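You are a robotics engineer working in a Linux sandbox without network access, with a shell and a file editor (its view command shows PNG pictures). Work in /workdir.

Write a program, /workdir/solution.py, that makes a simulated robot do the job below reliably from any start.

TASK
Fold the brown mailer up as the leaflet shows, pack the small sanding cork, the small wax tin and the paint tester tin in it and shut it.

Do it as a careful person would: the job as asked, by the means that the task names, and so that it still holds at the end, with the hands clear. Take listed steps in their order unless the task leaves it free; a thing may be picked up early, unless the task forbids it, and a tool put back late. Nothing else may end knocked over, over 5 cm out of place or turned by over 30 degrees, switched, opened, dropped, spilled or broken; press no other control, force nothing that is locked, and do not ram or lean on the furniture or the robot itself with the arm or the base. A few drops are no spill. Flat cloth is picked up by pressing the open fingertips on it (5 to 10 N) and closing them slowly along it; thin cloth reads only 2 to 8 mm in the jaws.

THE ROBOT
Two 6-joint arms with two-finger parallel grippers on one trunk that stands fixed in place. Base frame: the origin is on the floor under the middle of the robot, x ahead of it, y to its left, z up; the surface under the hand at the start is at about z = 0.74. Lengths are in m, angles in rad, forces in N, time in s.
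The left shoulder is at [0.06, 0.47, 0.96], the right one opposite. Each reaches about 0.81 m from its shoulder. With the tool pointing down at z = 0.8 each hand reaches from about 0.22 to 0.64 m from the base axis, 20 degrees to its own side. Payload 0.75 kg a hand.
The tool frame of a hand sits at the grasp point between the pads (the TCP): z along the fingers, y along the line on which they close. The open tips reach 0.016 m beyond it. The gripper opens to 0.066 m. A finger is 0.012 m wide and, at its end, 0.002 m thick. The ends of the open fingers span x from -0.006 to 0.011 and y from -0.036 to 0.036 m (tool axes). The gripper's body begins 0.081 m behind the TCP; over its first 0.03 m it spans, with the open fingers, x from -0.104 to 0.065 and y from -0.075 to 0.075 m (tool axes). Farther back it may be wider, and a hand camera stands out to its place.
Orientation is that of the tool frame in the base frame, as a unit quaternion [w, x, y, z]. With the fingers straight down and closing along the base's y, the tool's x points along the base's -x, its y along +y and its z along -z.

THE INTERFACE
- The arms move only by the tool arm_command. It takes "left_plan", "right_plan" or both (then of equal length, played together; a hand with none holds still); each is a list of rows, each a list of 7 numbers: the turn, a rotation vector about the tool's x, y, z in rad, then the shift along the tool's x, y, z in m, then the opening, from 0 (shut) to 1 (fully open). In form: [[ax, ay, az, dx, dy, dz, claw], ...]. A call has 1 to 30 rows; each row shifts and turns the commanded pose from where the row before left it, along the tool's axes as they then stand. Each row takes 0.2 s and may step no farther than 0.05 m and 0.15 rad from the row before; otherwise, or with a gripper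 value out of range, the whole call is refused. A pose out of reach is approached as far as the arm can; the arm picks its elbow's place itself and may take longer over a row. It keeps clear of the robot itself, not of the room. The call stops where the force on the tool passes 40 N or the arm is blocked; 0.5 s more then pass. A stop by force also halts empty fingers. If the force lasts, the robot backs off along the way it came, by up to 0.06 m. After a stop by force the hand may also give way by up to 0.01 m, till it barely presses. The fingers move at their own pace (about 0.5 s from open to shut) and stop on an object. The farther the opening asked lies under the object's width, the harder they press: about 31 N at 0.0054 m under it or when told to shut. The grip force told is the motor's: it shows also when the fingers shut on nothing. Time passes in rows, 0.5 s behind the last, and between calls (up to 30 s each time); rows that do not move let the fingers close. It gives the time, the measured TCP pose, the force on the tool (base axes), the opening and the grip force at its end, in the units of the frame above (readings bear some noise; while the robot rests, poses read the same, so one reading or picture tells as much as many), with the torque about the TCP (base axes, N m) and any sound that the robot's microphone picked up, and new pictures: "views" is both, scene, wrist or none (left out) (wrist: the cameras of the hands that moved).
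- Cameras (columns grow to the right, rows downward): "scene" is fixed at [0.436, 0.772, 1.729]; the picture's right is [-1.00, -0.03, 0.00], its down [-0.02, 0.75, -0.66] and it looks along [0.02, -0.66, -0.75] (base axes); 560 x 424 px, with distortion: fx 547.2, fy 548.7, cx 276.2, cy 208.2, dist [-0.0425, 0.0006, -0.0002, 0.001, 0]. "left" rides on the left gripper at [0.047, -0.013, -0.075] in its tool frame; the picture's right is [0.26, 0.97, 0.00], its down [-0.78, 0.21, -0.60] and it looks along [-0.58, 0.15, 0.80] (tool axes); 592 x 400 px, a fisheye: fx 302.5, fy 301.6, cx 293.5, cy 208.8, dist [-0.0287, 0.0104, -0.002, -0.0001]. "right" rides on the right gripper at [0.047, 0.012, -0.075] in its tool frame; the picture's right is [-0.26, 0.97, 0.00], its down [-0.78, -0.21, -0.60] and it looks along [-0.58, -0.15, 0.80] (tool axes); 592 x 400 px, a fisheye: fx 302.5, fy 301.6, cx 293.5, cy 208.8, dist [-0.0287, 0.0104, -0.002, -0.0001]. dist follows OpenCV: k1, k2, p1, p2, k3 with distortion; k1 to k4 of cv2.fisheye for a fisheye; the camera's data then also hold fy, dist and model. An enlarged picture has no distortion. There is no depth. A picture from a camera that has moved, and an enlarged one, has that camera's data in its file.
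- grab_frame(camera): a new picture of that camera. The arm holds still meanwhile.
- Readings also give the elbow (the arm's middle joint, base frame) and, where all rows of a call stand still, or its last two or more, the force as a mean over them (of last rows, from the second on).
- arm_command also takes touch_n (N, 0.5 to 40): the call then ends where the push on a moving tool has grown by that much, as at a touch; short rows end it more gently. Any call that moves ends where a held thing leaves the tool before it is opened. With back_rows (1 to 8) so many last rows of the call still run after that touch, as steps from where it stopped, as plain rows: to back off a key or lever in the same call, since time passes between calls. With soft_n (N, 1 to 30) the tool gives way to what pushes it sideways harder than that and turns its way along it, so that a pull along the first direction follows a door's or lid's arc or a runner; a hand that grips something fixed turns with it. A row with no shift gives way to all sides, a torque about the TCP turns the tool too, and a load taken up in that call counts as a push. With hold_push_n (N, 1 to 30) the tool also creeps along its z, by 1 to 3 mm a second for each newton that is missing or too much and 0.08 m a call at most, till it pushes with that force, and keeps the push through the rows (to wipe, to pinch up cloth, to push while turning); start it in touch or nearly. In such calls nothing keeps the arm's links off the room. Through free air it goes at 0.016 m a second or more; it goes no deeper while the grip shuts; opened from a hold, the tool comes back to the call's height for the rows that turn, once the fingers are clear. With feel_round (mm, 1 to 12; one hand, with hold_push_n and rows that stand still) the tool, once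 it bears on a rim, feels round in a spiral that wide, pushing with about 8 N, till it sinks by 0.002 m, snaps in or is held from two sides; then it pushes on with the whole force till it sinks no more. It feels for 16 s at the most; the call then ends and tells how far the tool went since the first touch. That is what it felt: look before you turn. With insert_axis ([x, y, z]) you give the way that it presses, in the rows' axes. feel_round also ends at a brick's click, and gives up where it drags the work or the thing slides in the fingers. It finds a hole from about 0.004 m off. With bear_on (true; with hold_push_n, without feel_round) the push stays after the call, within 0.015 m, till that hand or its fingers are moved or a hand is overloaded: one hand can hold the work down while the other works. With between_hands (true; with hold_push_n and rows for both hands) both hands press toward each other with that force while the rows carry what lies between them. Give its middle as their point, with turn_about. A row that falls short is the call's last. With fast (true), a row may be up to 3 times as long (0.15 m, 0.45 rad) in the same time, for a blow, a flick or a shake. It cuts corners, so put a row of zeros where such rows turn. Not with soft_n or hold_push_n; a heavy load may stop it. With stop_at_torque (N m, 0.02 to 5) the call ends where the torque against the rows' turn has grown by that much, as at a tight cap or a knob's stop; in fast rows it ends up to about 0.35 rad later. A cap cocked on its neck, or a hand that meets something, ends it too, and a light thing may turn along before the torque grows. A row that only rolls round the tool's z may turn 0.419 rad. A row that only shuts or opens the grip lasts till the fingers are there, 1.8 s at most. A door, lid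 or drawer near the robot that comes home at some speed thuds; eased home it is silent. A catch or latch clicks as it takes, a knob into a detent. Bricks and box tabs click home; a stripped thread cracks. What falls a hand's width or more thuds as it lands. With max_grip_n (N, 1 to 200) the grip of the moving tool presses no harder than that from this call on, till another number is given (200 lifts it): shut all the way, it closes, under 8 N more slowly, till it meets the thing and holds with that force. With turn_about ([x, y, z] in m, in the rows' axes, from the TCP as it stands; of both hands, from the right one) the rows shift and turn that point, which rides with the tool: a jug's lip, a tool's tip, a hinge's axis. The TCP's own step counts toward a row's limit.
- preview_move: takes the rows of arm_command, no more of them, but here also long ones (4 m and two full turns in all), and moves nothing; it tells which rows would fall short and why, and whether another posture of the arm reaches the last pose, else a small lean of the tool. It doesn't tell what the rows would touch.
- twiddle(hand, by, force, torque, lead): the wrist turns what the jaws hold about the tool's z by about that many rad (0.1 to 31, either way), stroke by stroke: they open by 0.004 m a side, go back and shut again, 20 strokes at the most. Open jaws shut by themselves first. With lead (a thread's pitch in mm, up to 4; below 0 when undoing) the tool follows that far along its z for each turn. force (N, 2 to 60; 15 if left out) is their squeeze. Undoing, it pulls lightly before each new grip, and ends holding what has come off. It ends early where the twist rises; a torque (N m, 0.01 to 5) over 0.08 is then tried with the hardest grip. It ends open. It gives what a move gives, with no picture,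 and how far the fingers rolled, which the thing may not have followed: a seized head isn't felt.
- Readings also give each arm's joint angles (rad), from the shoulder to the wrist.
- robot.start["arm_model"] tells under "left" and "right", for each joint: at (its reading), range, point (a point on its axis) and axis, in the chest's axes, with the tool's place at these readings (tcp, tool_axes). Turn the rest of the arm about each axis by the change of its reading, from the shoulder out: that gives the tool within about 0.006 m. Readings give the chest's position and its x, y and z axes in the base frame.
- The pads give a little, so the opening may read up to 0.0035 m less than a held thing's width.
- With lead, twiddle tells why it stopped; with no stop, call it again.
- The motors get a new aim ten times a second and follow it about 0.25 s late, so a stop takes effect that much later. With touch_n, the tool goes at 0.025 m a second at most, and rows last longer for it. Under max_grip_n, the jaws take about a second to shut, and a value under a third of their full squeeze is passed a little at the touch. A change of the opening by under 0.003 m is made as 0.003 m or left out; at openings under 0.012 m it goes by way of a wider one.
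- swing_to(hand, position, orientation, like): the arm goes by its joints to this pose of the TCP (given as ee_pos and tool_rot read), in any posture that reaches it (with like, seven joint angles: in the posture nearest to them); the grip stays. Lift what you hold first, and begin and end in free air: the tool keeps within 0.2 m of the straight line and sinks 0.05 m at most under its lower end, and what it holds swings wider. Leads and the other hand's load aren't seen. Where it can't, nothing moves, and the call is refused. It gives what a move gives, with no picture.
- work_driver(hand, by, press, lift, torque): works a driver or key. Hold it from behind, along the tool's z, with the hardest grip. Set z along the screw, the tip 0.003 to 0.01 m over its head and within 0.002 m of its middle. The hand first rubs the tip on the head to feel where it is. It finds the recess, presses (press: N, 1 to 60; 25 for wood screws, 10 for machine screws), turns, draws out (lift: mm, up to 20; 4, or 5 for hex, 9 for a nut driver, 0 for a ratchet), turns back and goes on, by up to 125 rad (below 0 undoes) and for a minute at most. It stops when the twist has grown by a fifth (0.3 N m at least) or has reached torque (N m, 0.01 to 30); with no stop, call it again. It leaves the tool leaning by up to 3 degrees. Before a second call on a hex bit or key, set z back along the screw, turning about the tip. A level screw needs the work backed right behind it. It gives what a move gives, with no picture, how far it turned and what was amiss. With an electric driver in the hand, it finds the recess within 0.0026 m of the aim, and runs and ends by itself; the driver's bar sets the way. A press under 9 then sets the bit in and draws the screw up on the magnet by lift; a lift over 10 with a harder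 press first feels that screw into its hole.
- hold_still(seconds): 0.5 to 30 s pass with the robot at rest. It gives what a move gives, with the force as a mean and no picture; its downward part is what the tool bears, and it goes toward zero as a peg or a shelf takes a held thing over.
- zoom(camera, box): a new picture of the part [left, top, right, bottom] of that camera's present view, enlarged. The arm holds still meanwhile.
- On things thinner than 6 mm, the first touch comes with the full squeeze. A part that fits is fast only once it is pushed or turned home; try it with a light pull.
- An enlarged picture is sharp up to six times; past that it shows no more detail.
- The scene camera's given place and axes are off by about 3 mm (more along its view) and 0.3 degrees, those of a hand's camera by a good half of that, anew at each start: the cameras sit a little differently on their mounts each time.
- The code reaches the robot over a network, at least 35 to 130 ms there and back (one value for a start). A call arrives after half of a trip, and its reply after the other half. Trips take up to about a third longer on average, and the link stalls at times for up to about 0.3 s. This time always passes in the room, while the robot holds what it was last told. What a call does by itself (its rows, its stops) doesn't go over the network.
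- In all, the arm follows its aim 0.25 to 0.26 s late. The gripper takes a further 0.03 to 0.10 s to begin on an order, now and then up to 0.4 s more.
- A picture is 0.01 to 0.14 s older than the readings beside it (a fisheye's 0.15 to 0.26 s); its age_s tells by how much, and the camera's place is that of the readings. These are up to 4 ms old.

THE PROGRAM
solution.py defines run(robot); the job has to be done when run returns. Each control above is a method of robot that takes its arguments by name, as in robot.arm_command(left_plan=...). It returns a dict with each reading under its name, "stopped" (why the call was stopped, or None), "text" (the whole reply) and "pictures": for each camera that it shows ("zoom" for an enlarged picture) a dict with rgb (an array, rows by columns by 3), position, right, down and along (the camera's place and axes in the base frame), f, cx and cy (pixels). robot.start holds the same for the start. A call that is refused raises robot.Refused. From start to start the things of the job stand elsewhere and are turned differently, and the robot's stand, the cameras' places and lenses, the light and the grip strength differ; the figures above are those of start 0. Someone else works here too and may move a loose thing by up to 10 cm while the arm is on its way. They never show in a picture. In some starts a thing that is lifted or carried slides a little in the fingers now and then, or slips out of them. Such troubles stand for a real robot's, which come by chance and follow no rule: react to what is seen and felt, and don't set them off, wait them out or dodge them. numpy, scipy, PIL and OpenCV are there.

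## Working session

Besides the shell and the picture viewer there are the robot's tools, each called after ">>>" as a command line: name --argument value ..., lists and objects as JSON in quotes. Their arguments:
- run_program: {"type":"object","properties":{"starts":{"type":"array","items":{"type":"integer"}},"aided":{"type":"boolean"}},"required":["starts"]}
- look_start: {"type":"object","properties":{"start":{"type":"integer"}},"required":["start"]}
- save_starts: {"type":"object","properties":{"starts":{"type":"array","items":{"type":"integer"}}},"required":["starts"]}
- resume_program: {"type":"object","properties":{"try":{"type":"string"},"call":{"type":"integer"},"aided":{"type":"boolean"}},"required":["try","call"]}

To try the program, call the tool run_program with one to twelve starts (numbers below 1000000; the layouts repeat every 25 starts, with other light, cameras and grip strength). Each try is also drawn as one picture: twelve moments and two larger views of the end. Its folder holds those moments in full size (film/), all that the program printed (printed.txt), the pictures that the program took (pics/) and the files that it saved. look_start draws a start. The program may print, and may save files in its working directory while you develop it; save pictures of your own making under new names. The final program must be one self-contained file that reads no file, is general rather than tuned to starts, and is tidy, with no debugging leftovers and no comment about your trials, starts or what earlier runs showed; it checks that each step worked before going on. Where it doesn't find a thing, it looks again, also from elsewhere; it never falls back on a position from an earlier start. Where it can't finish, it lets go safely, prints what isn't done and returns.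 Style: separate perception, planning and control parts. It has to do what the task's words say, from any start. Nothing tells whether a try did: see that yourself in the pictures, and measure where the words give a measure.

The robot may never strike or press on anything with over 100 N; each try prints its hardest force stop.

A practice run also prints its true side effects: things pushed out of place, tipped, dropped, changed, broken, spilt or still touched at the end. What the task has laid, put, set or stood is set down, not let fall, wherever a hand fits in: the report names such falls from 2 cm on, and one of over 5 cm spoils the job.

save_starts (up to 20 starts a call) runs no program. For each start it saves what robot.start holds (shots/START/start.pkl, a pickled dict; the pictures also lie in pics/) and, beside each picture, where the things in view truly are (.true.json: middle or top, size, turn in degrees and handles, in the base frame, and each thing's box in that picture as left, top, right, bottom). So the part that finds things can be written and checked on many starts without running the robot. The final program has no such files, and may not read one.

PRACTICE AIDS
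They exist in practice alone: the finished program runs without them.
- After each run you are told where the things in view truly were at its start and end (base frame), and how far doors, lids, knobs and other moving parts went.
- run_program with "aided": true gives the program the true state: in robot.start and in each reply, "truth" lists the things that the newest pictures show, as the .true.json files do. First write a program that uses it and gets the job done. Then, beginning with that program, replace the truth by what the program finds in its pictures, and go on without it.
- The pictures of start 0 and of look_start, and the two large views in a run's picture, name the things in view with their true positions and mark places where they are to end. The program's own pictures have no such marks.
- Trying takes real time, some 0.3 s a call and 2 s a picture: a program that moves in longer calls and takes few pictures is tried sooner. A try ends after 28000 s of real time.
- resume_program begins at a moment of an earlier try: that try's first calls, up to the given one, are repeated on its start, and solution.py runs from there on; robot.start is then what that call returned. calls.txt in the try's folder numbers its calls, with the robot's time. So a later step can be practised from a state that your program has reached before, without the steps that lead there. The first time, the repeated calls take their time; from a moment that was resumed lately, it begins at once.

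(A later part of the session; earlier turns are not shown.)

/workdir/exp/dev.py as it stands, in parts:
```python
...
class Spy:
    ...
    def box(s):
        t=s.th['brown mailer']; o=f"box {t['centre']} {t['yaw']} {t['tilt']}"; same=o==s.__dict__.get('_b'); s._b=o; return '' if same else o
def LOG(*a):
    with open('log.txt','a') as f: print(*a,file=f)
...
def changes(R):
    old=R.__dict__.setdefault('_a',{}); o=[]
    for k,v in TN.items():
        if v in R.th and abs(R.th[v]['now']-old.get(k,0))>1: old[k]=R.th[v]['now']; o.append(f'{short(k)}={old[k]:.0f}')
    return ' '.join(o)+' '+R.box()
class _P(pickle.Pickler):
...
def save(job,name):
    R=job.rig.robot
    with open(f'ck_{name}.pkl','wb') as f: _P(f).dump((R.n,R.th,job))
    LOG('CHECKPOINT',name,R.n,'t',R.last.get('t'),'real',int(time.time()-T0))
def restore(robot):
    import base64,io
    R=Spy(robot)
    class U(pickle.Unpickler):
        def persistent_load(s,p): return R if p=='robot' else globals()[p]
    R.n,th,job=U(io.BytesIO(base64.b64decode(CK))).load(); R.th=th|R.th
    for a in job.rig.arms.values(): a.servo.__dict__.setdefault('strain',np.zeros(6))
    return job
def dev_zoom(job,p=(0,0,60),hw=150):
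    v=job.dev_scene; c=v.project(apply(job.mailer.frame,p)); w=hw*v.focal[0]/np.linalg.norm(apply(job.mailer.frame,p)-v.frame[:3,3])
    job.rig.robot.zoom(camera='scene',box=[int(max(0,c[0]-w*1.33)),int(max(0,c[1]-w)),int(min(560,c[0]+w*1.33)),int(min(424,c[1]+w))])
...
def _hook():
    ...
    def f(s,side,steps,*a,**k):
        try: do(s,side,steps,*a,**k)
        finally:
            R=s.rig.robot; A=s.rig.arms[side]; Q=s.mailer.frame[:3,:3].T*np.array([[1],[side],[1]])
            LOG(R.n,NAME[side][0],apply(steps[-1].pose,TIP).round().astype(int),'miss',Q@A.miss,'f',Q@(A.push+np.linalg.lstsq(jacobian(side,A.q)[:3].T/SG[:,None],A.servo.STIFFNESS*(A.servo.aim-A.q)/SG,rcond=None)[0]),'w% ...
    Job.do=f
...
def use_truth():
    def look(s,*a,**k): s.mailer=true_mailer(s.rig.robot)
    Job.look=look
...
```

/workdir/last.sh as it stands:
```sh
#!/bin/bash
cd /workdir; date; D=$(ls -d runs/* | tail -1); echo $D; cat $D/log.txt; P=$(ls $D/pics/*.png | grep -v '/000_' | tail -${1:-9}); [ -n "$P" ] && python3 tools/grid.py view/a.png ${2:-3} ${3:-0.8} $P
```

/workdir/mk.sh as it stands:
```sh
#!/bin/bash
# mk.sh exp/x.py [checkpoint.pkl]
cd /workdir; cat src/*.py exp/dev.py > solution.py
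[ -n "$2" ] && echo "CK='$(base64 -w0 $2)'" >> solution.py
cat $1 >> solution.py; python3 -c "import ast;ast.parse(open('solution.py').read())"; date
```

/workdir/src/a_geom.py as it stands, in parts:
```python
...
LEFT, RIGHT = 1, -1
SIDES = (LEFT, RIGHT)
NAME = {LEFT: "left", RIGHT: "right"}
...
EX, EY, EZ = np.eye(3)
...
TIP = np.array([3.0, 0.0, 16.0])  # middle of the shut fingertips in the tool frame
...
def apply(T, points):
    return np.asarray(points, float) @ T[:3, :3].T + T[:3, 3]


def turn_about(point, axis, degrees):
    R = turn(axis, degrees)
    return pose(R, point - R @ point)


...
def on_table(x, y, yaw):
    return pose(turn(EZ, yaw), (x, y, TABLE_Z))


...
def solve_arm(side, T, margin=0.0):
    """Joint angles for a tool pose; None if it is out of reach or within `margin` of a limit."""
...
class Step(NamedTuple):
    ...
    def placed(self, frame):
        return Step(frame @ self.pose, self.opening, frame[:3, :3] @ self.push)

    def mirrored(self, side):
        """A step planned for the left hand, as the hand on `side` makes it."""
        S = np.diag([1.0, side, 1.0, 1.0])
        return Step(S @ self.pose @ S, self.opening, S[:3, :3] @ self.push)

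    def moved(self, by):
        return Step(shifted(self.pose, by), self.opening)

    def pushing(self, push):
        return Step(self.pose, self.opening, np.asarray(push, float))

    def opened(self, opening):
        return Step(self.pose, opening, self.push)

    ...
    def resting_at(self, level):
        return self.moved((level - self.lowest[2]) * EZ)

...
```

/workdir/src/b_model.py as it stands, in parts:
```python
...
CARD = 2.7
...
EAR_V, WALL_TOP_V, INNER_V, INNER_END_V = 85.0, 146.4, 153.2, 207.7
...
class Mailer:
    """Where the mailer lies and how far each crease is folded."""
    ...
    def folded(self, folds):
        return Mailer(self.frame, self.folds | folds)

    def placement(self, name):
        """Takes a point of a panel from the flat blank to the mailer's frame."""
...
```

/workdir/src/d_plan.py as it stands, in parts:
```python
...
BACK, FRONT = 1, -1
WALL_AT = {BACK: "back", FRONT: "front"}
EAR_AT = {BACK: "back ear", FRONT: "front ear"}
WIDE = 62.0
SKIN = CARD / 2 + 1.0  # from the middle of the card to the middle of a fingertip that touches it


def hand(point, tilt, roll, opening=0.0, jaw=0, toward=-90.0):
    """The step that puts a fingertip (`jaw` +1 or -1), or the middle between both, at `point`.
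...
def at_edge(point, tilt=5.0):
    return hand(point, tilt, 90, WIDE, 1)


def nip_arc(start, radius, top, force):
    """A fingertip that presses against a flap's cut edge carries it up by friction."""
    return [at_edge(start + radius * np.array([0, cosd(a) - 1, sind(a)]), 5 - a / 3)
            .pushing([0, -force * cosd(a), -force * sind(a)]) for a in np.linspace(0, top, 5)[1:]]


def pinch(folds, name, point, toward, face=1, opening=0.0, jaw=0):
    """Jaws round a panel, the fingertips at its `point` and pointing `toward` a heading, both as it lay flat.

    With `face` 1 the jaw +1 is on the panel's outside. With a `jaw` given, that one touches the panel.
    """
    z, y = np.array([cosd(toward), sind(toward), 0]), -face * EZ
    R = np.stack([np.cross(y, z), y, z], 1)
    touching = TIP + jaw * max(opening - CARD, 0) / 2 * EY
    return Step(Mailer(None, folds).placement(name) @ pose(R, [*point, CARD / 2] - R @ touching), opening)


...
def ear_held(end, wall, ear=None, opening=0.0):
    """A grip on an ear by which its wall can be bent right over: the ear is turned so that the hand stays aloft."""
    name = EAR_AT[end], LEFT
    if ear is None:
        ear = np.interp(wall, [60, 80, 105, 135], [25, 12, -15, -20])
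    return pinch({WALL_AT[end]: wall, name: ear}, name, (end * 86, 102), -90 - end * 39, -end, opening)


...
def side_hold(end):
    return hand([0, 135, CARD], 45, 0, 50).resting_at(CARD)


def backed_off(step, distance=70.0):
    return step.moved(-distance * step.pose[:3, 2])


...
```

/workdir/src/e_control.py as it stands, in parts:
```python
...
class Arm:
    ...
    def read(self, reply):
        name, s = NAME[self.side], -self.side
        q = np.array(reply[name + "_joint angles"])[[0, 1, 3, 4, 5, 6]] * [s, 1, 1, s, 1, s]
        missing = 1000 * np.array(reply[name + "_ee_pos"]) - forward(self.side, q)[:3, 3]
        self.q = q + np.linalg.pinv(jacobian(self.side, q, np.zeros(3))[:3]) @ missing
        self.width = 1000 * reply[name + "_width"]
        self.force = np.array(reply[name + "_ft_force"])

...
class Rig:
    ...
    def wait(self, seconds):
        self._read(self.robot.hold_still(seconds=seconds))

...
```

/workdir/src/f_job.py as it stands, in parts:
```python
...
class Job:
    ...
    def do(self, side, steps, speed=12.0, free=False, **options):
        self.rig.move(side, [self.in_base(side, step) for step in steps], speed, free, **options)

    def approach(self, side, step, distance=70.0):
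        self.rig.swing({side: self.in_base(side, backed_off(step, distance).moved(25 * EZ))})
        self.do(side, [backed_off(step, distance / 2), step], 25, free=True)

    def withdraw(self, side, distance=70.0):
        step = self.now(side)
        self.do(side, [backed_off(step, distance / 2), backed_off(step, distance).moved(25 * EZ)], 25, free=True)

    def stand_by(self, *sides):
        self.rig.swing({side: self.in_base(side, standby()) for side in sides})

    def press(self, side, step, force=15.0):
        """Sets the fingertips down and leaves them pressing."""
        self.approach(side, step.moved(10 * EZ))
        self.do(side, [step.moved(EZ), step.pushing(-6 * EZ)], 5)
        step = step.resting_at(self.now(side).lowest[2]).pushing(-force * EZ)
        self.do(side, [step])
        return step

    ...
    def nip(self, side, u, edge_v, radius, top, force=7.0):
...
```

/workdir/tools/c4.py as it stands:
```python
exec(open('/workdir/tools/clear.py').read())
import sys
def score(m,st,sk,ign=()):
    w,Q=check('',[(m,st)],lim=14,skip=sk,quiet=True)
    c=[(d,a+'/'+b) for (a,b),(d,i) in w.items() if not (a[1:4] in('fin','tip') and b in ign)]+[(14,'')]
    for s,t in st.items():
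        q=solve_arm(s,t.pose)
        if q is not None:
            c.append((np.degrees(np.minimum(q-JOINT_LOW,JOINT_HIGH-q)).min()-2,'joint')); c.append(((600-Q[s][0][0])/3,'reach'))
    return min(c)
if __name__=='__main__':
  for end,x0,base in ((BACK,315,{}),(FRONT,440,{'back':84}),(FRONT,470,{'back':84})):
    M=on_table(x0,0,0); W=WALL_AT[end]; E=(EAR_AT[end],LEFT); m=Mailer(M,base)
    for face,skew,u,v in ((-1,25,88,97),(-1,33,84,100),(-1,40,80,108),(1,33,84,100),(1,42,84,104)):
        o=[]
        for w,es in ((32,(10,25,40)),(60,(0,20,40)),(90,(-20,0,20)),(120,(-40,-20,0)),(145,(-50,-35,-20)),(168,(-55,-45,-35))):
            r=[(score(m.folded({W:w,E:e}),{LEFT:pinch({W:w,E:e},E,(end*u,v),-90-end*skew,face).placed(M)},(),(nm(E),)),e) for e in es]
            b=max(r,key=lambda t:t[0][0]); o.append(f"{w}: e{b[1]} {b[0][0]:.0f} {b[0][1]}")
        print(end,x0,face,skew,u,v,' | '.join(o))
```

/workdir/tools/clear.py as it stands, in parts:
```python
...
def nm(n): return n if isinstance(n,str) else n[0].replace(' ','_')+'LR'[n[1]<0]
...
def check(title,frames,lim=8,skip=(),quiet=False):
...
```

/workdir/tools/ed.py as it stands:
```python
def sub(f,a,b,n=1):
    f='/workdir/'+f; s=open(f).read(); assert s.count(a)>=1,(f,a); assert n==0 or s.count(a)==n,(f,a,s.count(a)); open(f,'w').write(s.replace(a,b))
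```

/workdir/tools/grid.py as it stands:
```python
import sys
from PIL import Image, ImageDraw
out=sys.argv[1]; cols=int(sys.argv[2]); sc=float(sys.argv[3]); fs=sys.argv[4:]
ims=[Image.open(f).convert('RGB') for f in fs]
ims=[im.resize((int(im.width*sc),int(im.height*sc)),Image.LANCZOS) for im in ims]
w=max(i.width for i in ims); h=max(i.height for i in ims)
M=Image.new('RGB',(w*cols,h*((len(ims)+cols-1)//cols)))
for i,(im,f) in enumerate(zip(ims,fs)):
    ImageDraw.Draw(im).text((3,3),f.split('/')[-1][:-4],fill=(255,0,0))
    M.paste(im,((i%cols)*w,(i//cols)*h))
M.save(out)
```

```bash
cd /workdir && ./last.sh 1 1 1
```

```text
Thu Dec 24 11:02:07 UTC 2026
runs/027_start19
115 r [-59  35  37] miss [1.4 1.2 0.9] f [ 0.5 -1.  -0.4] w30 front=82 back=78 oL=2 tL=2 iL=2 feR=-3 beR=3 oR=2 box [0.424, 0.0, 0.747] -92.0 3
116 r [-59  35  37] miss [ 1.1  1.5 -0.7] f [-0.  -0.4  1.1] w2  box [0.423, 0.0, 0.747] -92.0 3
118 r [-58  37  36] miss [ 0.9  0.9 -0.1] f [-0.7  0.3  0.6] w30 front=80 back=77 oL=-0 oR=1 box [0.42, -0.047, 0.742] -90.0 0
119 r [-68  38 130] miss [ 0.6  0.3 -0.1] f [-0.  -0.2 -0.2] w30  
grip 48.4
down [-1.2  0.3 -0.2] [ 0.8 -0.7  2.8]
131 r [-60  35  37] miss [1.6 1.9 0.1] f [ 0.5 -1.4 -1.5] w30  
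132 r [-60  35  37] miss [2.2 1.3 0.2] f [-0.4 -0.4 -0.7] w2  box [0.421, -0.047, 0.742] -90.0 0
134 r [-59  36  38] miss [0.4 0.  0.2] f [ 0.5 -0.9 -2. ] w30  box [0.435, -0.001, 0.741] -90.0 0
135 r [-72  35 132] miss [1.5 0.8 0.6] f [ 0.1 -0.5 -0.8] w30  
CHECKPOINT walls 136 t 260.7 real 221
138 l [  0 135  17] miss [-0.9  0.1 -0.7] f [-0.1 -0.  -2. ] w50  
139 l [  0 135   7] miss [-0.5  1.2 -1.4] f [ 0.2 -0.2 -3.3] w50  
140 l [  0 135   5] miss [-0.4  1.4 -0.5] f [  2.1  -1.7 -12.2] w50  box [0.435, -0.001, 0.742] -90.0 0
142 r [-80 103  27] miss [-1.2  0.3 -0.2] f [ 0.8 -1.  -0.5] w14 feR=2 
143 r [-58  98  31] miss [-1.5  1.9 -1.3] f [-0.4  0.2  2.1] w30 front=98 feR=30 oR=-2 box [0.435, -0.001, 0.742] -90.0 1
144 r [-56  70  32] miss [-1.   0.7 -0.6] f [ 0.2 -0.4 -1.3] w22 feR=15 oR=-1 tR=1 iR=1 box [0.443, 0.002, 0.742] -88.0 0
145 r [-59  64  31] miss [ 0.   0.2 -0. ] f [ 1.4 -2.2 -2.4] w0 front=90 feR=7 
147 r [-56  70  32] miss [-4.8 -3.  -0.9] f [0.3 1.8 0.9] w40 front=108 feR=11 oR=-2 box [0.443, 0.002, 0.742] -87.0 0
148 r [-56 140 102] miss [-0.1 -0.4  0.1] f [-0.   0.1 -0.6] w40 front=84 feR=4 oR=-1 
150 r [ 82 103  26] miss [-1.  -3.   1.3] f [ 0.4  0.4 -0.4] w14 beR=4 
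151 r [60 98 31] miss [ 6.2  7.7 -0.9] f [-1.8 -1.1  0.6] w31 back=86 oL=1 beR=22 box [0.443, 0.002, 0.744] -87.0 1
152 r [57 70 31] miss [10.  10.6 -0.3] f [-1.5 -2.2  0. ] w22 back=96 oL=-0 beR=18 box [0.443, 0.002, 0.742] -88.0 0
153 r [60 64 31] miss [ 3.5  4.5 -0.6] f [-0.7 -0.8  0.3] w0 back=92 beR=14 
155 r [57 70 31] miss [2.4 3.  0.4] f [-1.4  0.2  0.1] w40 back=107 oL=2 beR=10 box [0.434, 0.0, 0.745] -91.0 2
156 r [ 57 140 101] miss [-0.2  0.8 -0.6] f [ 0.  -0.1  0.3] w40 oL=-0 beR=3 wR=2 box [0.433, -0.001, 0.742] -91.0 0
157 l [ -1 186  80] miss [-0.3 -0.9 -0.5] f [-1.2  1.3  2. ] w50  box [0.429, 0.006, 0.742] -91.0 0
160 r [  0 135  17] miss [-1.1 -0.3  0.2] f [0.2 0.1 0.5] w50 back=79 
161 r [  0 135   7] miss [-0.2 -1.2  2.1] f [ 2.1 -1.5 -6.5] w50  
162 r [  0 135   9] miss [-2.4  1.6  0. ] f [ 2.4 -1.6 -9.9] w49  box [0.425, 0.003, 0.742] -90.0 0
164 l [-78 103  29] miss [-0.5  0.3 -0.1] f [ 0.1 -0.2 -0.3] w13  box [0.425, 0.002, 0.742] -90.0 0
165 l [-56  98  31] miss [-0.8  2.3 -1.9] f [-0.4 -0.2  2.3] w30 front=99 feL=20 box [0.427, 0.001, 0.742] -91.0 0
166 l [-53  70  32] miss [-0.3  0.3 -1.1] f [-1.   1.4  3.1] w22 feL=16 box [0.433, -0.002, 0.742] -93.0 0
167 l [-56  64  31] miss [ 0.6  0.4 -0.3] f [-1.3  1.5  1.8] w0 front=90 feL=8 
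169 l [-53  70  32] miss [-4.3 -3.7 -0.9] f [-0.5  3.1  2.4] w40 front=103 feL=14 oL=-1 box [0.436, -0.002, 0.742] -94.0 0
170 l [-53 140 102] miss [ 0.1 -1.4 -1.3] f [-1.6  2.5  2.9] w40 front=84 feL=7 
172 l [ 81 103  27] miss [-0.7 -0.5  0.7] f [-0.5  0.5 -0.1] w14 beL=5 oL=0 
173 l [59 98 31] miss [ 5.8  8.  -0.9] f [ 0.4 -2.8 -1.6] w31 back=89 beL=20 oR=2 box [0.435, -0.002, 0.744] -93.0 2
174 l [56 70 32] miss [ 8.4  9.5 -0.4] f [-1.5 -1.8 -0.1] w22 back=97 box [0.434, -0.002, 0.743] -93.0 1
175 l [59 64 31] miss [ 2.5  3.1 -0.1] f [-0.7 -0.3  0.9] w0 back=95 beL=13 oR=0 box [0.434, -0.002, 0.742] -93.0 0
177 l [56 70 32] miss [ 0.3  0.8 -1.5] f [-0.9  0.5  1. ] w40 back=104 beL=11 oL=-1 wL=1 box [0.423, 0.0, 0.743] -89.0 1
178 l [ 56 140 102] miss [-1.4 -0.7 -1.2] f [0.2 0.2 0.1] w40 beL=7 oL=-0 box [0.422, 0.001, 0.742] -89.0 0
179 r [  2 189  85] miss [-0.3  0.5 -1.5] f [-1.4  0.8 -0.1] w50 tL=1 box [0.42, -0.002, 0.742] -89.0 0
CHECKPOINT ears 181 t None real 337
```

```bash
cd /workdir
cat > tools/c6.py <<'E'
__name__='x'
exec(open('/workdir/tools/c4.py').read())
def search(m,name,angles,cands,other=None,top=4,ign=None,back=True,skip=()):
    R=[]
    for pt,tw,face in cands:
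        fr=[(m.folded({name:a}),pinch(m.folds|{name:a},name,pt,tw,face)) for a in angles]
        fr=[(fr[0][0],backed_off(fr[0][1],d).opened(30)) for d in (60,30,0)]+fr; cs=[]; Q=[]
        for i,(mm,s) in enumerate(fr):
            st={LEFT:s.placed(m.frame)}|(other or {}); c=score(mm,st,('outerR','topR',*skip),(nm(name),'outerR','topR')); cs.append((round(c[0],1),c[1],i)); Q.append(solve_arm(LEFT,st[LEFT].pose))
            if c[0]<-15: break
        if Q[-1] is None or len(Q)<2: continue
        Q=np.degrees(Q)
        if abs(np.diff(Q,axis=0)).max()>120: continue
        R.append((min(cs),pt,tw,face,Q.min(0)[3:].round(),Q.max(0)[3:].round()))
    print('##',name)
    for r in sorted(R,key=lambda r:-r[0][0])[:top]: print('  ',float(r[0][0]),*r[0][1:],*r[1:])
E
cat > tools/c2.py <<'E'
exec(open('/workdir/tools/c6.py').read())
M=on_table(435,0,0); m=Mailer(M,{'back':82,'front':82}); hold={RIGHT:side_hold(1).mirrored(RIGHT).placed(M)}
for end,pre in ((FRONT,{}),(BACK,{('front ear',1):72}),(BACK,{})):
    search(m.folded(pre),(EAR_AT[end],LEFT),np.linspace(0,132,9),[((end*u,v),-90-end*sk,f) for u in (86,92) for v in (100,108) for sk in (35,42,50,58,70,90) for f in (1,-1)],hold)
E
python3 tools/c2.py
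```

```text
## ('front ear', 1)
   3.6 joint 11 (-92, 108) -20 -1 [-22.  26.  60.] [  3.  89. 169.]
   3.5 joint 11 (-86, 108) -20 -1 [-22.  26.  60.] [  3.  88. 169.]
   2.1 Lfing-/front 11 (-92, 108) 0 1 [   8.   48. -147.] [  8.  56. -15.]
   1.1 Lfing+/front 11 (-92, 100) -20 -1 [-21.  27.  58.] [  3.  87. 169.]
## ('back ear', 1)
   -7.6 Ld405/tuck 11 (86, 108) -140 1 [-55.  12. -98.] [41. 90. 92.]
   -7.8 Ld405/tuck 11 (92, 108) -140 1 [-54.  13. -98.] [40. 91. 91.]
   -10.6 Ld405/tuck 11 (86, 100) -140 1 [-54.  13. -98.] [40. 89. 91.]
   -11.3 Ld405/tuck 11 (92, 100) -140 1 [-53.  14. -98.] [39. 90. 90.]
## ('back ear', 1)
   -7.6 Ld405/tuck 11 (86, 108) -140 1 [-55.  12. -98.] [41. 90. 92.]
   -7.8 Ld405/tuck 11 (92, 108) -140 1 [-54.  13. -98.] [40. 91. 91.]
   -10.6 Ld405/tuck 11 (86, 100) -140 1 [-54.  13. -98.] [40. 89. 91.]
   -11.3 Ld405/tuck 11 (92, 100) -140 1 [-53.  14. -98.] [39. 90. 90.]
```

```bash
cd /workdir && cat >> src/d_plan.py <<'E'
def ear_turned(folds, end, angle, opening=0.0):
    name = EAR_AT[end], LEFT
    toward, face = (-140, 1) if end == BACK else (-16, -1)
    return pinch(folds | {name: angle}, name, (end * 88, 108), toward, face, opening)


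def box_hold():
    return hand([-18, 36, CARD], 30, -180, 0).resting_at(CARD)


def side_jaw(v, z, tilt, opening, jaw):
    """A fingertip at (v, z), the jaws closing across the side wall; jaw -1 is the outer one."""
    point = np.array([-6.0, v, z])
    return hand(point, tilt, -90, opening, jaw).placed(turn_about(point, EY, np.interp(tilt, [30, 58], [-14, 0])))


def side_raised():
    """The outer jaw slides under the inner wall, raises the side and lays the inner wall level."""
    steps = [side_jaw(v, z, 58, WIDE, -1) for v, z in ((222, 12), (217, 3), (195, 3), (172, 4))]
    for outer, bend, tilt in ((10, 12, 58), (30, 10, 54), (50, 10, 48), (70, 12, 42), (90, 16, 36), (91, 40, 28), (91, 65, 20), (91, 88, 12)):
        mailer = Mailer(None, {("outer", LEFT): outer, ("top", LEFT): bend, ("inner", LEFT): bend})
        steps.append(side_jaw(*apply(mailer.placement(("inner", LEFT)), [0, 171, -1])[1:], tilt, WIDE, -1))
    return steps


def side_rolled():
    """The inner jaw takes the inner wall over, the jaws straddle the side and press it together."""
    return ([side_jaw(64, 62, 8, w, -1) for w in (45, 30, 15, 0)] + [side_jaw(62, 62, 0, w, 1) for w in (0, 15, 30)]
            + [side_jaw(62, z, 0, 30, 1) for z in (50, 40, 32)] + [side_jaw(92, 28, 0, 22, -1), side_jaw(91, 26, 0, 14, -1), side_jaw(85, 26, 0, 4, 0)])


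E
cat > tools/c2.py <<'E'
exec(open('/workdir/tools/c6.py').read())
M=on_table(425,0,0); m=Mailer(M,{'back':84,'front':84}|{(e,s):70 if s<0 else 90 for e in EAR_AT.values() for s in SIDES}); hold={RIGHT:box_hold().mirrored(RIGHT).placed(M)}
F=lambda o,t,i: m.folded({('outer',1):o,('top',1):t,('inner',1):i})
st=[(0,5,5)]*3+[(0,15,15)]+[(o,b,b) for o,b in ((10, 12), (30, 10), (50, 10), (70, 12), (90, 16), (91, 40), (91, 65), (91, 88))]
for f,s in zip(st,side_raised()): print(f,apply(s.pose,TIP-32*EY))
E
python3 tools/c2.py
```

```text
(0, 5, 5) [ -6. 222.  12.]
(0, 5, 5) [ -6. 217.   3.]
(0, 5, 5) [ -6. 195.   3.]
(0, 15, 15) [ -6. 172.   4.]
(10, 12, 12) [ -6.  167.9  22. ]
(30, 10, 10) [ -6.  157.1  46.9]
(50, 10, 10) [ -6.  137.3  67.7]
(70, 12, 12) [ -6.  110.2  80.6]
(90, 16, 16) [-6.  79.  82.3]
(91, 40, 40) [-6.  65.6 69.7]
(91, 65, 65) [-6.  66.1 52.3]
(91, 88, 88) [-6.  77.2 41.9]
```

```bash
cd /workdir && python3 - <<'E'
exec(open('tools/ed.py').read())
sub('src/d_plan.py','(91, 40, 28), (91, 65, 20), (91, 88, 12)','(91, 26, 30), (91, 36, 24), (91, 47, 18)')
sub('src/d_plan.py','side_jaw(64, 62, 8, w, -1) for w in (45, 30, 15, 0)] + [side_jaw(62, 62, 0, w, 1)','side_jaw(65, 65, 4 + w / 5, w, -1) for w in (45, 30, 15, 0)] + [side_jaw(63, 65, 0, w, 1)')
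sub('src/d_plan.py','for z in (50, 40, 32)','for z in (54, 43, 32)')
E
cat > tools/c2.py <<'E'
exec(open('/workdir/tools/c6.py').read())
M=on_table(425,0,0); m=Mailer(M,{'back':84,'front':84}|{(e,s):70 if s<0 else 90 for e in EAR_AT.values() for s in SIDES}); hold=box_hold().mirrored(RIGHT).placed(M)
F=lambda o,t: m.folded({('outer',1):o,('top',1):t,('inner',1):t})
st=[(0,5)]*3+[(0,15),(10, 12), (30, 10), (50, 10), (70, 12), (90, 16), (91, 26), (91, 36), (91, 47)]
check('raise',[(F(*f),{LEFT:s.placed(M),RIGHT:hold}) for f,s in zip(st,side_raised())],skip=('innerL','floor'))
st=[(90,47)]*7+[(90,a) for a in (58,68,73,79,86,90)]
check('roll',[(F(*f),{LEFT:s.placed(M),RIGHT:hold}) for f,s in zip(st,side_rolled())],skip=('innerL','floor'))
check('nip',[(F(0,a/2),{LEFT:s.placed(M),RIGHT:hold}) for a,s in zip((11,22,33,45),nip_arc(np.array([0,209,1]),58,45,5))],skip=('innerL','floor'))
m=m.folded({(k,-1):90 for k in ('outer','top','inner','front ear','back ear')})
check('hold2',[(m,{RIGHT:backed_off(hold,d)}) for d in (0,35,70)],skip=('floor',))
E
python3 tools/c2.py
```

```text
## raise | L reach 481 q345 [ -91.   25. -160.]..[ -2.  56. 160.] | R reach 475 q345 [ 42.  33. 101.]..[ 42.  33. 101.]
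    L/UNREACH -99@8, Rfing-/front_earR -4@0, Lfing-/innerL -1@2, Rrail/wingR 3@0, Rfing+/front_earR 5@0, Rrail/lid 5@0, Lfing-/table 5@1, Rfing+/back_earR 6@0
## roll | L reach 510 q345 [  4.  41. 119.]..[ 15.  55. 128.] | R reach 475 q345 [ 42.  33. 101.]..[ 42.  33. 101.]
    Rfing-/front_earR -4@0, Ltip-/outerL -2@12, Lfing+/innerL -2@12, Lfing-/outerL -2@12, Ltip-/front_earL 1@12, Ltip+/front_earL 1@12, Lfing+/topL 1@12, Lfing-/front_earL 1@12, Lfing+/front_earL 1@12, Lfing-/topL 1@12, Ltip-/topL 1@5, Rrail/wingR 3@0
## nip | L reach 507 q345 [ -1.  50. -47.]..[  8.  67. -37.] | R reach 475 q345 [ 42.  33. 101.]..[ 42.  33. 101.]
    Rfing-/front_earR -4@0, Ld405/wingL 2@3, Rrail/wingR 3@0, Rfing+/front_earR 5@0, Rrail/lid 5@0, Rfing+/back_earR 6@0
## hold2 | R reach 475 q345 [ 39.  33. 101.]..[ 42.  38. 102.]
    Rfing-/innerR -9@0, Rfing-/front_earR -7@0, Rfing-/topR -7@1, Rfing+/topR -6@1, Rfing+/innerR -5@1, Rfing-/outerR -5@0, Rfing+/front_earR -3@0, Rfing+/outerR -3@0, Rrail/wingR 3@0, Rfing+/back_earR 3@0, Rrail/lid 5@0, Rtip+/topR 6@2
```

```bash
cd /workdir && python3 - <<'E'
exec(open('tools/ed.py').read())
s=open('src/d_plan.py').read()
a=s.index('def side_jaw'); t=s[a:].replace(', -1)',', OUT)').replace(', 1) for',', -1) for').replace('OUT','1').replace('jaw -1 is','jaw +1 is').replace('tilt, -90,','tilt, 90,').replace('[30, 58], [-14, 0]','[40, 58], [-25, 0]')
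open('src/d_plan.py','w').write(s[:a]+t)
sub('src/d_plan.py','hand([-18, 36, CARD], 30, -180, 0)','hand([-8, 22, CARD], 27, -180, 0, toward=-68)')
sub('src/d_plan.py','5 - a / 3','5 - a / 4')
sub('tools/c2.py','[0,209,1]','[-8,209,1]')
E
python3 tools/c2.py
```

```text
## raise | L reach 460 q345 [-91.  11. -65.]..[19. 56. 58.] | R reach 478 q345 [ 22.  25. 142.]..[ 22.  25. 142.]
    Lfing+/innerL -1@2, Lfing-/Rcam 1@11, Rfing-/front 3@0, Ltip-/Rcam 4@11, Lfing+/table 5@1
## roll | L reach 490 q345 [ 23.  32. -78.]..[ 32.  48. -69.] | R reach 478 q345 [ 22.  25. 142.]..[ 22.  25. 142.]
    Ltip+/outerL -2@12, Lfing-/innerL -2@12, Lfing+/outerL -2@12, Lfing-/topL 1@12, Ltip+/front_earL 1@12, Lfing+/topL 1@12, Ltip-/front_earL 1@12, Lfing+/front_earL 1@12, Lfing-/front_earL 1@12, Ltip+/topL 1@5, Rfing-/front 3@0, Ltip-/outerL 4@12
## nip | L reach 492 q345 [ -2.  49. -45.]..[  5.  62. -37.] | R reach 478 q345 [ 22.  25. 142.]..[ 22.  25. 142.]
    Rfing-/front 3@0, Ld405/wingL 7@3
## hold2 | R reach 478 q345 [ 20.  25. 142.]..[ 22.  28. 143.]
    Rfing+/topR -5@0, Rfing+/innerR -4@0, Rfing+/outerR -2@0, Rfing-/innerR 3@0, Rfing-/front 3@0, Rfing+/front_earR 3@0, Rfing-/topR 3@0, Rfing-/front_earR 6@0, Rfing-/outerR 7@0
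```

```bash
cd /workdir && sed -i 's/hand(\[-8, 22, CARD\], 27, -180, 0, toward=-68)/hand([-6, 18, CARD], 24, -180, 0, toward=-68)/' src/d_plan.py && python3 tools/c2.py | cut -c1-150
cat > exp/e15.py <<'E'
def do_side(j,side):
    j.press(-side,box_hold(),18); j.look()
    for i in range(4):
        j.nip(side,-8,INNER_END_V,58,46); j.look(); f=j.mailer.folds
        if f['top',side]+f['inner',side]>7: break
    j.withdraw(side)
    S=side_raised(); j.approach(side,S[0]); j.do(side,S[1:4],8)
    for a,b in ((4,7),(7,9),(9,12)): j.do(side,S[a:b])
    S=side_rolled(); j.do(side,S[:7]); j.do(side,S[7:10]); j.do(side,S[10:12]); j.do(side,S[12:]); LOG(j.rig.robot.last['text'][-300:])
    j.do(side,[S[12].opened(20)]); j.withdraw(side); j.stand_by(side); j.withdraw(-side); j.stand_by(-side); j.look(); dev_zoom(j)
def run(robot):
    use_truth(); j=restore(robot); j.look()
    for side in (RIGHT,LEFT):
        j.press(-side,side_hold(1),12); j.look()
        for end in (BACK,FRONT):
            f=j.mailer.folds; e=f[EAR_AT[end],side]; j.approach(side,ear_turned(f,end,e,24))
            j.do(side,[ear_turned(f,end,a) for a in (e,*np.linspace(e,122,7))]); j.rig.wait(6)
            j.do(side,[ear_turned(f,end,a) for a in (100,80,68)]+[ear_turned(f,end,68,24)]); j.withdraw(side); j.look()
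        j.withdraw(-side); j.stand_by(LEFT,RIGHT)
    dev_zoom(j); save(j,'ears')
    do_side(j,LEFT); save(j,'side1')
E
./mk.sh exp/e15.py runs/027_start19/ck_walls.pkl
```

```text
## raise | L reach 460 q345 [-91.  11. -65.]..[19. 56. 58.] | R reach 491 q345 [ 16.  30. 148.]..[ 16.  30. 148.]
    Lfing+/innerL -1@2, Lfing-/Rcam 0@11, Ltip-/Rcam 2@11, Lfing+/table 5@1, Ltip-/Rfing- 6@11, Rfing-/front 7@0, Lfing-/Rfing- 7@11
## roll | L reach 490 q345 [ 23.  32. -78.]..[ 32.  48. -69.] | R reach 491 q345 [ 16.  30. 148.]..[ 16.  30. 148.]
    Ltip+/outerL -2@12, Lfing-/innerL -2@12, Lfing+/outerL -2@12, Lfing-/topL 1@12, Ltip+/front_earL 1@12, Lfing+/topL 1@12, Ltip-/front_earL 1@12, Lf
## nip | L reach 492 q345 [ -2.  49. -45.]..[  5.  62. -37.] | R reach 491 q345 [ 16.  30. 148.]..[ 16.  30. 148.]
    Rfing-/front 7@0, Ld405/wingL 7@3
## hold2 | R reach 491 q345 [ 15.  30. 148.]..[ 16.  34. 148.]
    Rfing+/innerR -1@0, Rfing+/topR -0@0, Rfing+/outerR 6@0, Rfing-/front 7@0
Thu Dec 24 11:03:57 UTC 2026
```

>>> resume_program --try "027_start19" --call 136 --aided true

```text
start 19: the program ran to its end; ended at 412 s after 65 calls; force stops 0; side effects: none; picture: runs/028_start19/film.png
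truly, at the start (base frame, m): brown mailer middle [0.297, -0.059, 0.741], turned -90.0 degrees; small sanding cork middle [0.324, 0.331, 0.749], turned 111.0 degrees; brown mailer inside top [0.301, -0.059, 0.743], turned -90.0 degrees; small wax tin middle [0.401, 0.208, 0.75], turned 74.0 degrees; paint tester tin middle [0.493, 0.274, 0.753], turned -133.0 degrees; brown mailer back wall middle [0.38, -0.059, 0.741], turned to -0.0 degrees (shut 90.0, open 0.0); brown mailer left back ear middle [0.378, 0.05, 0.741], turned to 0.0 degrees (shut 90.0, open 0.0); brown mailer left outer wall middle [0.296, 0.058, 0.741], turned to -0.0 degrees (shut 90.0, open 0.0); brown mailer left wall top middle [0.296, 0.091, 0.741], turned to 0.0 degrees (shut 90.0, open 0.0); brown mailer lid middle [0.461, -0.059, 0.741], turned to -0.0 degrees (shut 90.0, open 0.0); brown mailer left lid wing middle [0.461, 0.04, 0.741], turned to 0.0 degrees (shut 90.0, open 0.0); brown mailer front wall middle [0.214, -0.059, 0.741], turned to -0.0 degrees (shut 90.0, open 0.0); brown mailer left inner wall middle [0.296, 0.123, 0.741], turned to 0.0 degrees (shut 90.0, open 0.0); brown mailer left front ear middle [0.215, 0.049, 0.741], turned to -0.0 degrees (shut 90.0, open 0.0); brown mailer right back ear middle [0.378, -0.167, 0.741], turned to 0.0 degrees (shut 90.0, open 0.0); brown mailer right outer wall middle [0.297, -0.177, 0.741], turned to -0.0 degrees (shut 90.0, open 0.0)
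truly, at the end (base frame, m): brown mailer middle [0.421, -0.012, 0.741], turned -90.0 degrees; small sanding cork middle [0.324, 0.331, 0.749], turned 111.0 degrees; brown mailer inside top [0.425, -0.012, 0.743], turned -90.0 degrees; small wax tin middle [0.408, 0.349, 0.75], turned 74.0 degrees; paint tester tin middle [0.493, 0.274, 0.753], turned -133.0 degrees; brown mailer left inner wall middle [0.422, 0.109, 0.821], turned to 13.5 degrees (shut 90.0, open 0.0); brown mailer right inner wall middle [0.419, -0.194, 0.743], turned to 0.7 degrees (shut 90.0, open 0.0); brown mailer left wall top middle [0.422, 0.114, 0.789], turned to 36.9 degrees (shut 90.0, open 0.0); brown mailer right wall top middle [0.419, -0.162, 0.742], turned to 0.8 degrees (shut 90.0, open 0.0); brown mailer right lid wing middle [0.506, -0.111, 0.848], turned to 0.0 degrees (shut 90.0, open 0.0); brown mailer left lid wing middle [0.508, 0.085, 0.848], turned to 0.0 degrees (shut 90.0, open 0.0); brown mailer right front ear middle [0.381, -0.104, 0.774], turned to 70.6 degrees (shut 90.0, open 0.0); brown mailer left outer wall middle [0.422, 0.095, 0.764], turned to 49.7 degrees (shut 90.0, open 0.0); brown mailer right outer wall middle [0.42, -0.13, 0.742], turned to 0.1 degrees (shut 90.0, open 0.0); brown mailer left front ear middle [0.383, 0.079, 0.774], turned to 74.8 degrees (shut 90.0, open 0.0); brown mailer right back ear middle [0.461, -0.106, 0.774], turned to 69.6 degrees (shut 90.0, open 0.0)
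truly, parts that move: brown mailer back wall turns from 90 (shut) to 0 (open) degrees: -0 at the start, -0 to 78.4 on the way, 73.1 at the end; brown mailer left back ear turns from 90 (shut) to 0 (open) degrees: 0 at the start, -0.7 to 127 on the way, 73.3 at the end; brown mailer left outer wall turns from 90 (shut) to 0 (open) degrees: -0 at the start, -0.1 to 96.1 on the way, 49.7 at the end; brown mailer left wall top turns from 90 (shut) to 0 (open) degrees: 0 at the start, 0 to 74.3 on the way, 36.9 at the end; brown mailer lid turns from 90 (shut) to 0 (open) degrees: -0 at the start, -0.2 to 0.3 on the way, -0.2 at the end; brown mailer left lid wing turns from 90 (shut) to 0 (open) degrees: 0 at the start, 0 to 0 on the way, 0 at the end; brown mailer front wall turns from 90 (shut) to 0 (open) degrees: -0 at the start, -0 to 81.5 on the way, 75.8 at the end; brown mailer left inner wall turns from 90 (shut) to 0 (open) degrees: 0 at the start, 0 to 25.1 on the way, 13.5 at the end
```

```bash
cd /workdir && ./last.sh 2 2 1
```

```text
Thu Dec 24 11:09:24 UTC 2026
runs/028_start19
138 l [  0 135  17] miss [-2.1 -0.4 -0.4] f [-0.8  1.4  1.8] w50 front=79 back=77 iL=1 feR=-3 beR=3 box [0.435, -0.001, 0.741] -90.0 0
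139 l [  0 135   7] miss [-2.6 -0.5 -1.6] f [ 0.9 -0.  -4.1] w50  
140 l [  0 135   5] miss [-2.6 -0.5 -0.4] f [  2.1  -1.  -10.4] w50  box [0.435, -0.001, 0.742] -90.0 0
142 r [ 61 108  35] miss [-0.3 -1.5  1. ] f [ 1.5 -1.  -1.7] w24  
143 r [43 73 39] miss [-0.7 -3.7  1.7] f [-1.4  2.2 -0.1] w2 back=76 beR=120 box [0.434, -0.001, 0.742] -90.0 0
145 r [41 94 39] miss [ 0.6  1.9 -0.9] f [ 0.5 -1.  -0.6] w24 beR=70 box [0.435, -0.002, 0.742] -90.0 0
146 r [ 14 112 125] miss [0.3 0.9 0.7] f [ 0.8 -0.9 -1. ] w24  
148 r [-61 108  35] miss [1.3 1.  0.7] f [-0.2 -0.9 -0.6] w24  
149 r [-41  73  38] miss [ 1.  -3.8  1.5] f [-0.9  1.6 -2.4] w2 front=78 feR=121 box [0.434, -0.002, 0.742] -91.0 0
151 r [-39  94  39] miss [-0.9 -1.3  0.1] f [-0.   0.1  1.1] w24 feR=71 
152 r [-35  99 133] miss [-0.2 -1.4 -0.1] f [-0.2  0.2  0.5] w24  
153 l [ -3 184  80] miss [-0.  -0.2 -0.8] f [-1.4  1.2  1.7] w50  box [0.431, 0.003, 0.742] -91.0 0
156 r [  0 135  17] miss [-2.1 -0.6 -0.5] f [-0.7  1.6  3.3] w50  
157 r [  0 135   7] miss [-0.5 -0.9  2.3] f [ 2.5 -2.1 -8.6] w50  
158 r [  0 135   9] miss [-1.7 -0.5  0.3] f [ 1.5 -0.5 -8.4] w50  box [0.43, 0.002, 0.742] -91.0 0
160 l [ 63 108  34] miss [-1.  -0.9  0.8] f [0.2 0.2 0.1] w24  box [0.43, 0.001, 0.742] -91.0 0
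161 l [44 73 39] miss [1.9 1.4 0.6] f [-0.3 -0.3  0.6] w2 beL=122 box [0.429, 0.0, 0.742] -91.0 0
163 l [42 94 40] miss [ 0.7  0.2 -0.4] f [-0.9  1.   1.7] w24 beL=71 box [0.428, 0.0, 0.742] -90.0 0
164 l [ 16 111 127] miss [ 1.3 -0.  -0.5] f [-3.6  2.8  2.9] w24  
166 l [-61 108  35] miss [1.2 0.4 0.9] f [ 0.5 -0.9 -2. ] w24  
167 l [-41  73  38] miss [1.4 1.3 0.5] f [ 0.3 -0.7 -1. ] w2 feL=121 box [0.428, 0.0, 0.742] -91.0 0
169 l [-40  94  39] miss [-1.1 -0.3 -0.3] f [ 1.4 -1.4 -0.9] w24 feL=70 box [0.428, 0.0, 0.742] -90.0 0
170 l [-36 100 133] miss [ 0.3 -1.1 -0.2] f [-0.5  0.5  0.7] w24  
171 r [  0 187  84] miss [-0.   0.4 -0.8] f [-1.4  0.9  0.4] w50  box [0.426, -0.004, 0.742] -91.0 0
CHECKPOINT ears 173 t None real 205
175 r [-6 18 15] miss [ 1.3 -0.   0.5] f [-1.6  1.5  2.2] w0  
176 r [-6 18  5] miss [ 0.9 -0.2  1.9] f [ 0.2 -0.4 -7.3] w0  box [0.426, -0.004, 0.741] -91.0 0
177 r [-6 18  7] miss [ 0.1  1.  -0.1] f [  0.8  -1.7 -16.8] w0  box [0.425, -0.005, 0.741] -91.0 0
179 l [ -8 181  13] miss [1.3 0.3 0.9] f [-0.5  0.3 -1.4] w62  box [0.425, -0.006, 0.741] -91.0 0
180 l [ -8 181   3] miss [-1.3  1.4 -2.9] f [ 0.3 -0.2 -3.8] w62  
181 l [ -8 181   0] miss [-1.2  1.  -0.1] f [ 2.1 -1.7 -3.1] w63  
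182 l [ -8 177   0] miss [-0.7 -0.3  1.1] f [  1.3  -7.2 -12.2] w64  
183 l [ -8 159  36] miss [-1.2  3.2 -4.1] f [ 0.8 -4.2 -0.7] w64 tL=17 iL=25 box [0.425, -0.007, 0.741] -91.0 0
184 l [ -9 177  42] miss [-1.6 -1.6 -1.5] f [-0.2  0.7  1.6] w62 tL=2 iL=8 
185 l [ -9 171 135] miss [ 0.5 -0.7 -0.6] f [ 0.7 -0.5 -1.6] w62  box [0.424, -0.007, 0.741] -91.0 0
187 l [ -6 205  39] miss [-1.2  0.  -0.5] f [ 0.7 -0.6 -1.6] w62  
188 l [ -6 155  31] miss [ 1.   0.7 -0.3] f [-0.8  0.3 -0. ] w62 oL=4 tL=5 iL=10 
189 l [-12 116  91] miss [ 0.9  2.7 -2.6] f [ 0.  -1.1 -0.8] w62 front=75 back=74 feL=74 beL=73 oL=49 tL=7 iL=11 box [0.424, -0.007, 0.741] -90.0 0
190 l [-14  53  99] miss [ 1.9  3.  -0.8] f [-1.5  0.7 -1.1] w62 front=74 back=72 feL=91 beL=91 oL=91 tL=9 
191 l [-10  34  74] miss [3.3 0.3 5.1] f [ 1.8 -2.4 -3.4] w62 feL=109 beL=108 oL=96 tL=47 iL=22 
192 l [-6 79 65] miss [ 0.7 -2.6  3.8] f [ 1.5 -1.  -3.8] w30 feL=85 beL=84 oL=76 tL=74 
193 l [-6 78 32] miss [  0.2 -17.5  32.1] f [ 10.1  -6.3 -23.3] w30 back=74 feL=103 beL=118 oL=91 tL=70 iL=23 box [0.424, -0.007, 0.741] -91.0 0
194 l [-6 83 26] miss [  1.  -20.4  36.9] f [ 13.2  -9.  -29.5] w15 front=76 back=76 feL=116 beL=127 oL=96 tL=68 iL=22 
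195 l [-6 85 26] miss [  2.3 -18.6  36.4] f [ 13.3  -9.5 -28.8] w4  
force: 11.4
right_joint angles: [0.829, 0.808, 0.0, 1.422, 0.253, 0.572, 2.564]
right_elbow: [0.2341, -0.28, 1.1241]
left joints allow a turn about the tool's z of: [4.189, -1.745]
chest position: [-0.0008, 0.0002, 0.9601]
chest axes: [[1.0, 0.0, 0.0008], [0.0, 1.0, -0.0002], [-0.0008, 0.0002, 1.0]]
196 l [-6 85 26] miss [  1.9 -22.5  37.7] f [  9.7  -5.1 -25.1] w19 back=75 feL=107 beL=118 oL=93 iL=23 
197 l [-37  67 150] miss [ 1.  -0.2  0.8] f [ 1.2 -1.4 -0.1] w20 back=73 feL=75 beL=73 oL=51 iL=14 
199 r [-14  40  96] miss [0.7 0.  0.6] f [ 1.3 -1.6 -2.4] w0  box [0.421, -0.012, 0.741] -90.0 0
CHECKPOINT side1 201 t None real 277
```

```bash
cd /workdir
python3 - <<'E'
exec(open('tools/ed.py').read())
sub('src/d_plan.py','''(end * 86, 102), -90 - end * 39, -end, opening)
''','''(end * 90, 106), -90 - end * 38, -end, opening)


def ear_pressed(end, wall):
    """Past the reach of that grip the jaws part, and the outer one presses the ear on down."""
    name = EAR_AT[end], LEFT
    opening = CARD + 0.4 * (wall - GRIP_REACH)
    step = ear_held(end, GRIP_REACH, opening=opening)
    spot = apply(Mailer(None, {WALL_AT[end]: wall, name: -23}).placement(name), [end * 90, 106, 0])
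    return step.moved(spot - apply(step.pose, TIP - end * opening / 2 * EY)).pushing(-2.0 * EZ)
''')
sub('src/d_plan.py','WIDE = 62.0\n','WIDE = 62.0\nGRIP_REACH = 138.0\n')
E
cat > tools/c2.py <<'E'
exec(open('/workdir/tools/c6.py').read())
for end,M,base in ((BACK,on_table(380,0,-12),{}),(BACK,on_table(435,0,0),{}),(FRONT,on_table(435,0,0),{'back':78}),(FRONT,on_table(435,0,0),{'back':92})):
    m=Mailer(M,base); W=WALL_AT[end]; E=(EAR_AT[end],LEFT)
    A=[30,60,80,90,105,120,138]; B=[146,154,162,170]
    check('over',[(m.folded({W:a,E:np.interp(a,[60, 80, 105, 135], [25, 12, -15, -20])}),{LEFT:ear_held(end,a).placed(M)}) for a in A]+[(m.folded({W:a,E:-23}),{LEFT:ear_pressed(end,a).placed(M)}) for a in B],skip=(nm(E),))
E
python3 tools/c2.py
```

```text
## over | L reach 497 q345 [-103.   38. -106.]..[-58.  57.  25.]
    L/UNREACH -99@0, Lfing-/back_earL -1@10, Lfing+/back_earL -1@6, Ltip+/outerL -0@10, Lfing+/outerL 5@10, Lfing+/topL 6@10, Lfing+/table 6@10, Lrail/innerL 6@10, Lfing+/innerL 7@10, Lrail/table 8@10
## over | L reach 576 q345 [-117.   32. -145.]..[-54.  80.  29.]
    Lfing-/back_earL -1@10, Lfing+/back_earL -1@3, Ltip+/outerL -0@10, Lfing+/outerL 5@10, Lfing+/topL 6@10, Lfing+/table 6@10, Lrail/innerL 6@10, Lfing+/innerL 7@10, Lrail/table 8@10
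## over | L reach 470 q345 [-155.   35. -112.]..[-66.  59.  69.]
    Lfing+/front_earL -1@10, Lfing-/front_earL -1@3, Ltip-/outerL -0@10, Lfing-/topL 5@10, Lfing-/outerL 5@10, Lfing-/table 6@10, Lrail/innerL 6@10, Lfing-/innerL 7@10, Lrail/table 8@10
## over | L reach 470 q345 [-155.   35. -112.]..[-66.  59.  69.]
    Lfing+/front_earL -1@10, Lfing-/front_earL -1@3, Ltip-/outerL -0@10, Lfing-/topL 5@10, Lfing-/outerL 5@10, Lfing-/table 6@10, Lrail/innerL 6@10, Lfing-/innerL 7@10, Lrail/table 8@10
```

```bash
cd /workdir && python3 - <<'E'
exec(open('tools/ed.py').read())
sub('exp/e15.py','''j=restore(robot); j.look()
''','''j=restore(robot); j.look()
    for end in (FRONT,BACK):
        f=j.mailer.folds; W=WALL_AT[end]
        s=ear_held(end,f[W],f[EAR_AT[end],RIGHT],24); j.approach(RIGHT,s); j.do(RIGHT,[s.opened(0)]+[ear_held(end,a) for a in (92,105,120,138)])
        j.do(RIGHT,[ear_pressed(end,a) for a in (147,156,165)],4); j.rig.wait(3)
        j.do(RIGHT,[ear_pressed(end,150).pushing([0,0,0])]+[ear_held(end,a) for a in (135,120,105)]+[ear_held(end,92,-5),ear_held(end,92,-5,24)]); j.withdraw(RIGHT); j.look(); j.stand_by(RIGHT)
    save(j,'walls')
''')
sub('exp/e15.py',"; LOG(j.rig.robot.last['text'][-300:])","")
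sub('exp/e15.py',"do_side(j,LEFT); save(j,'side1')","do_side(j,LEFT); save(j,'side1')\n    if j.mailer.folds['inner',LEFT]>70: do_side(j,RIGHT); save(j,'side2')")
sub('exp/dev.py',"            LOG(R.n,NAME[side][0]","            ch=changes(R)\n            if ch.strip() or np.linalg.norm(A.miss)>4: LOG(R.n,NAME[side][0]")
sub('exp/dev.py',"%A.width,changes(R))","%A.width,ch)")
sub('exp/dev.py',"""o=f"box {t['centre']} {t['yaw']} {t['tilt']}"; same=o==s.__dict__.get('_b'); s._b=o; return '' if same else o""","""b=np.r_[np.array(t['centre'])*1000,t['yaw'],t['tilt']]
        if abs(b-s.__dict__.get('_b',0)).max()<1.5: return ''
        s._b=b; return 'box %d %d %d yaw %d tilt %d'%tuple(b)""")
E
./mk.sh exp/e15.py runs/027_start19/ck_walls.pkl
```

```text
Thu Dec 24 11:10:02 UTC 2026
```

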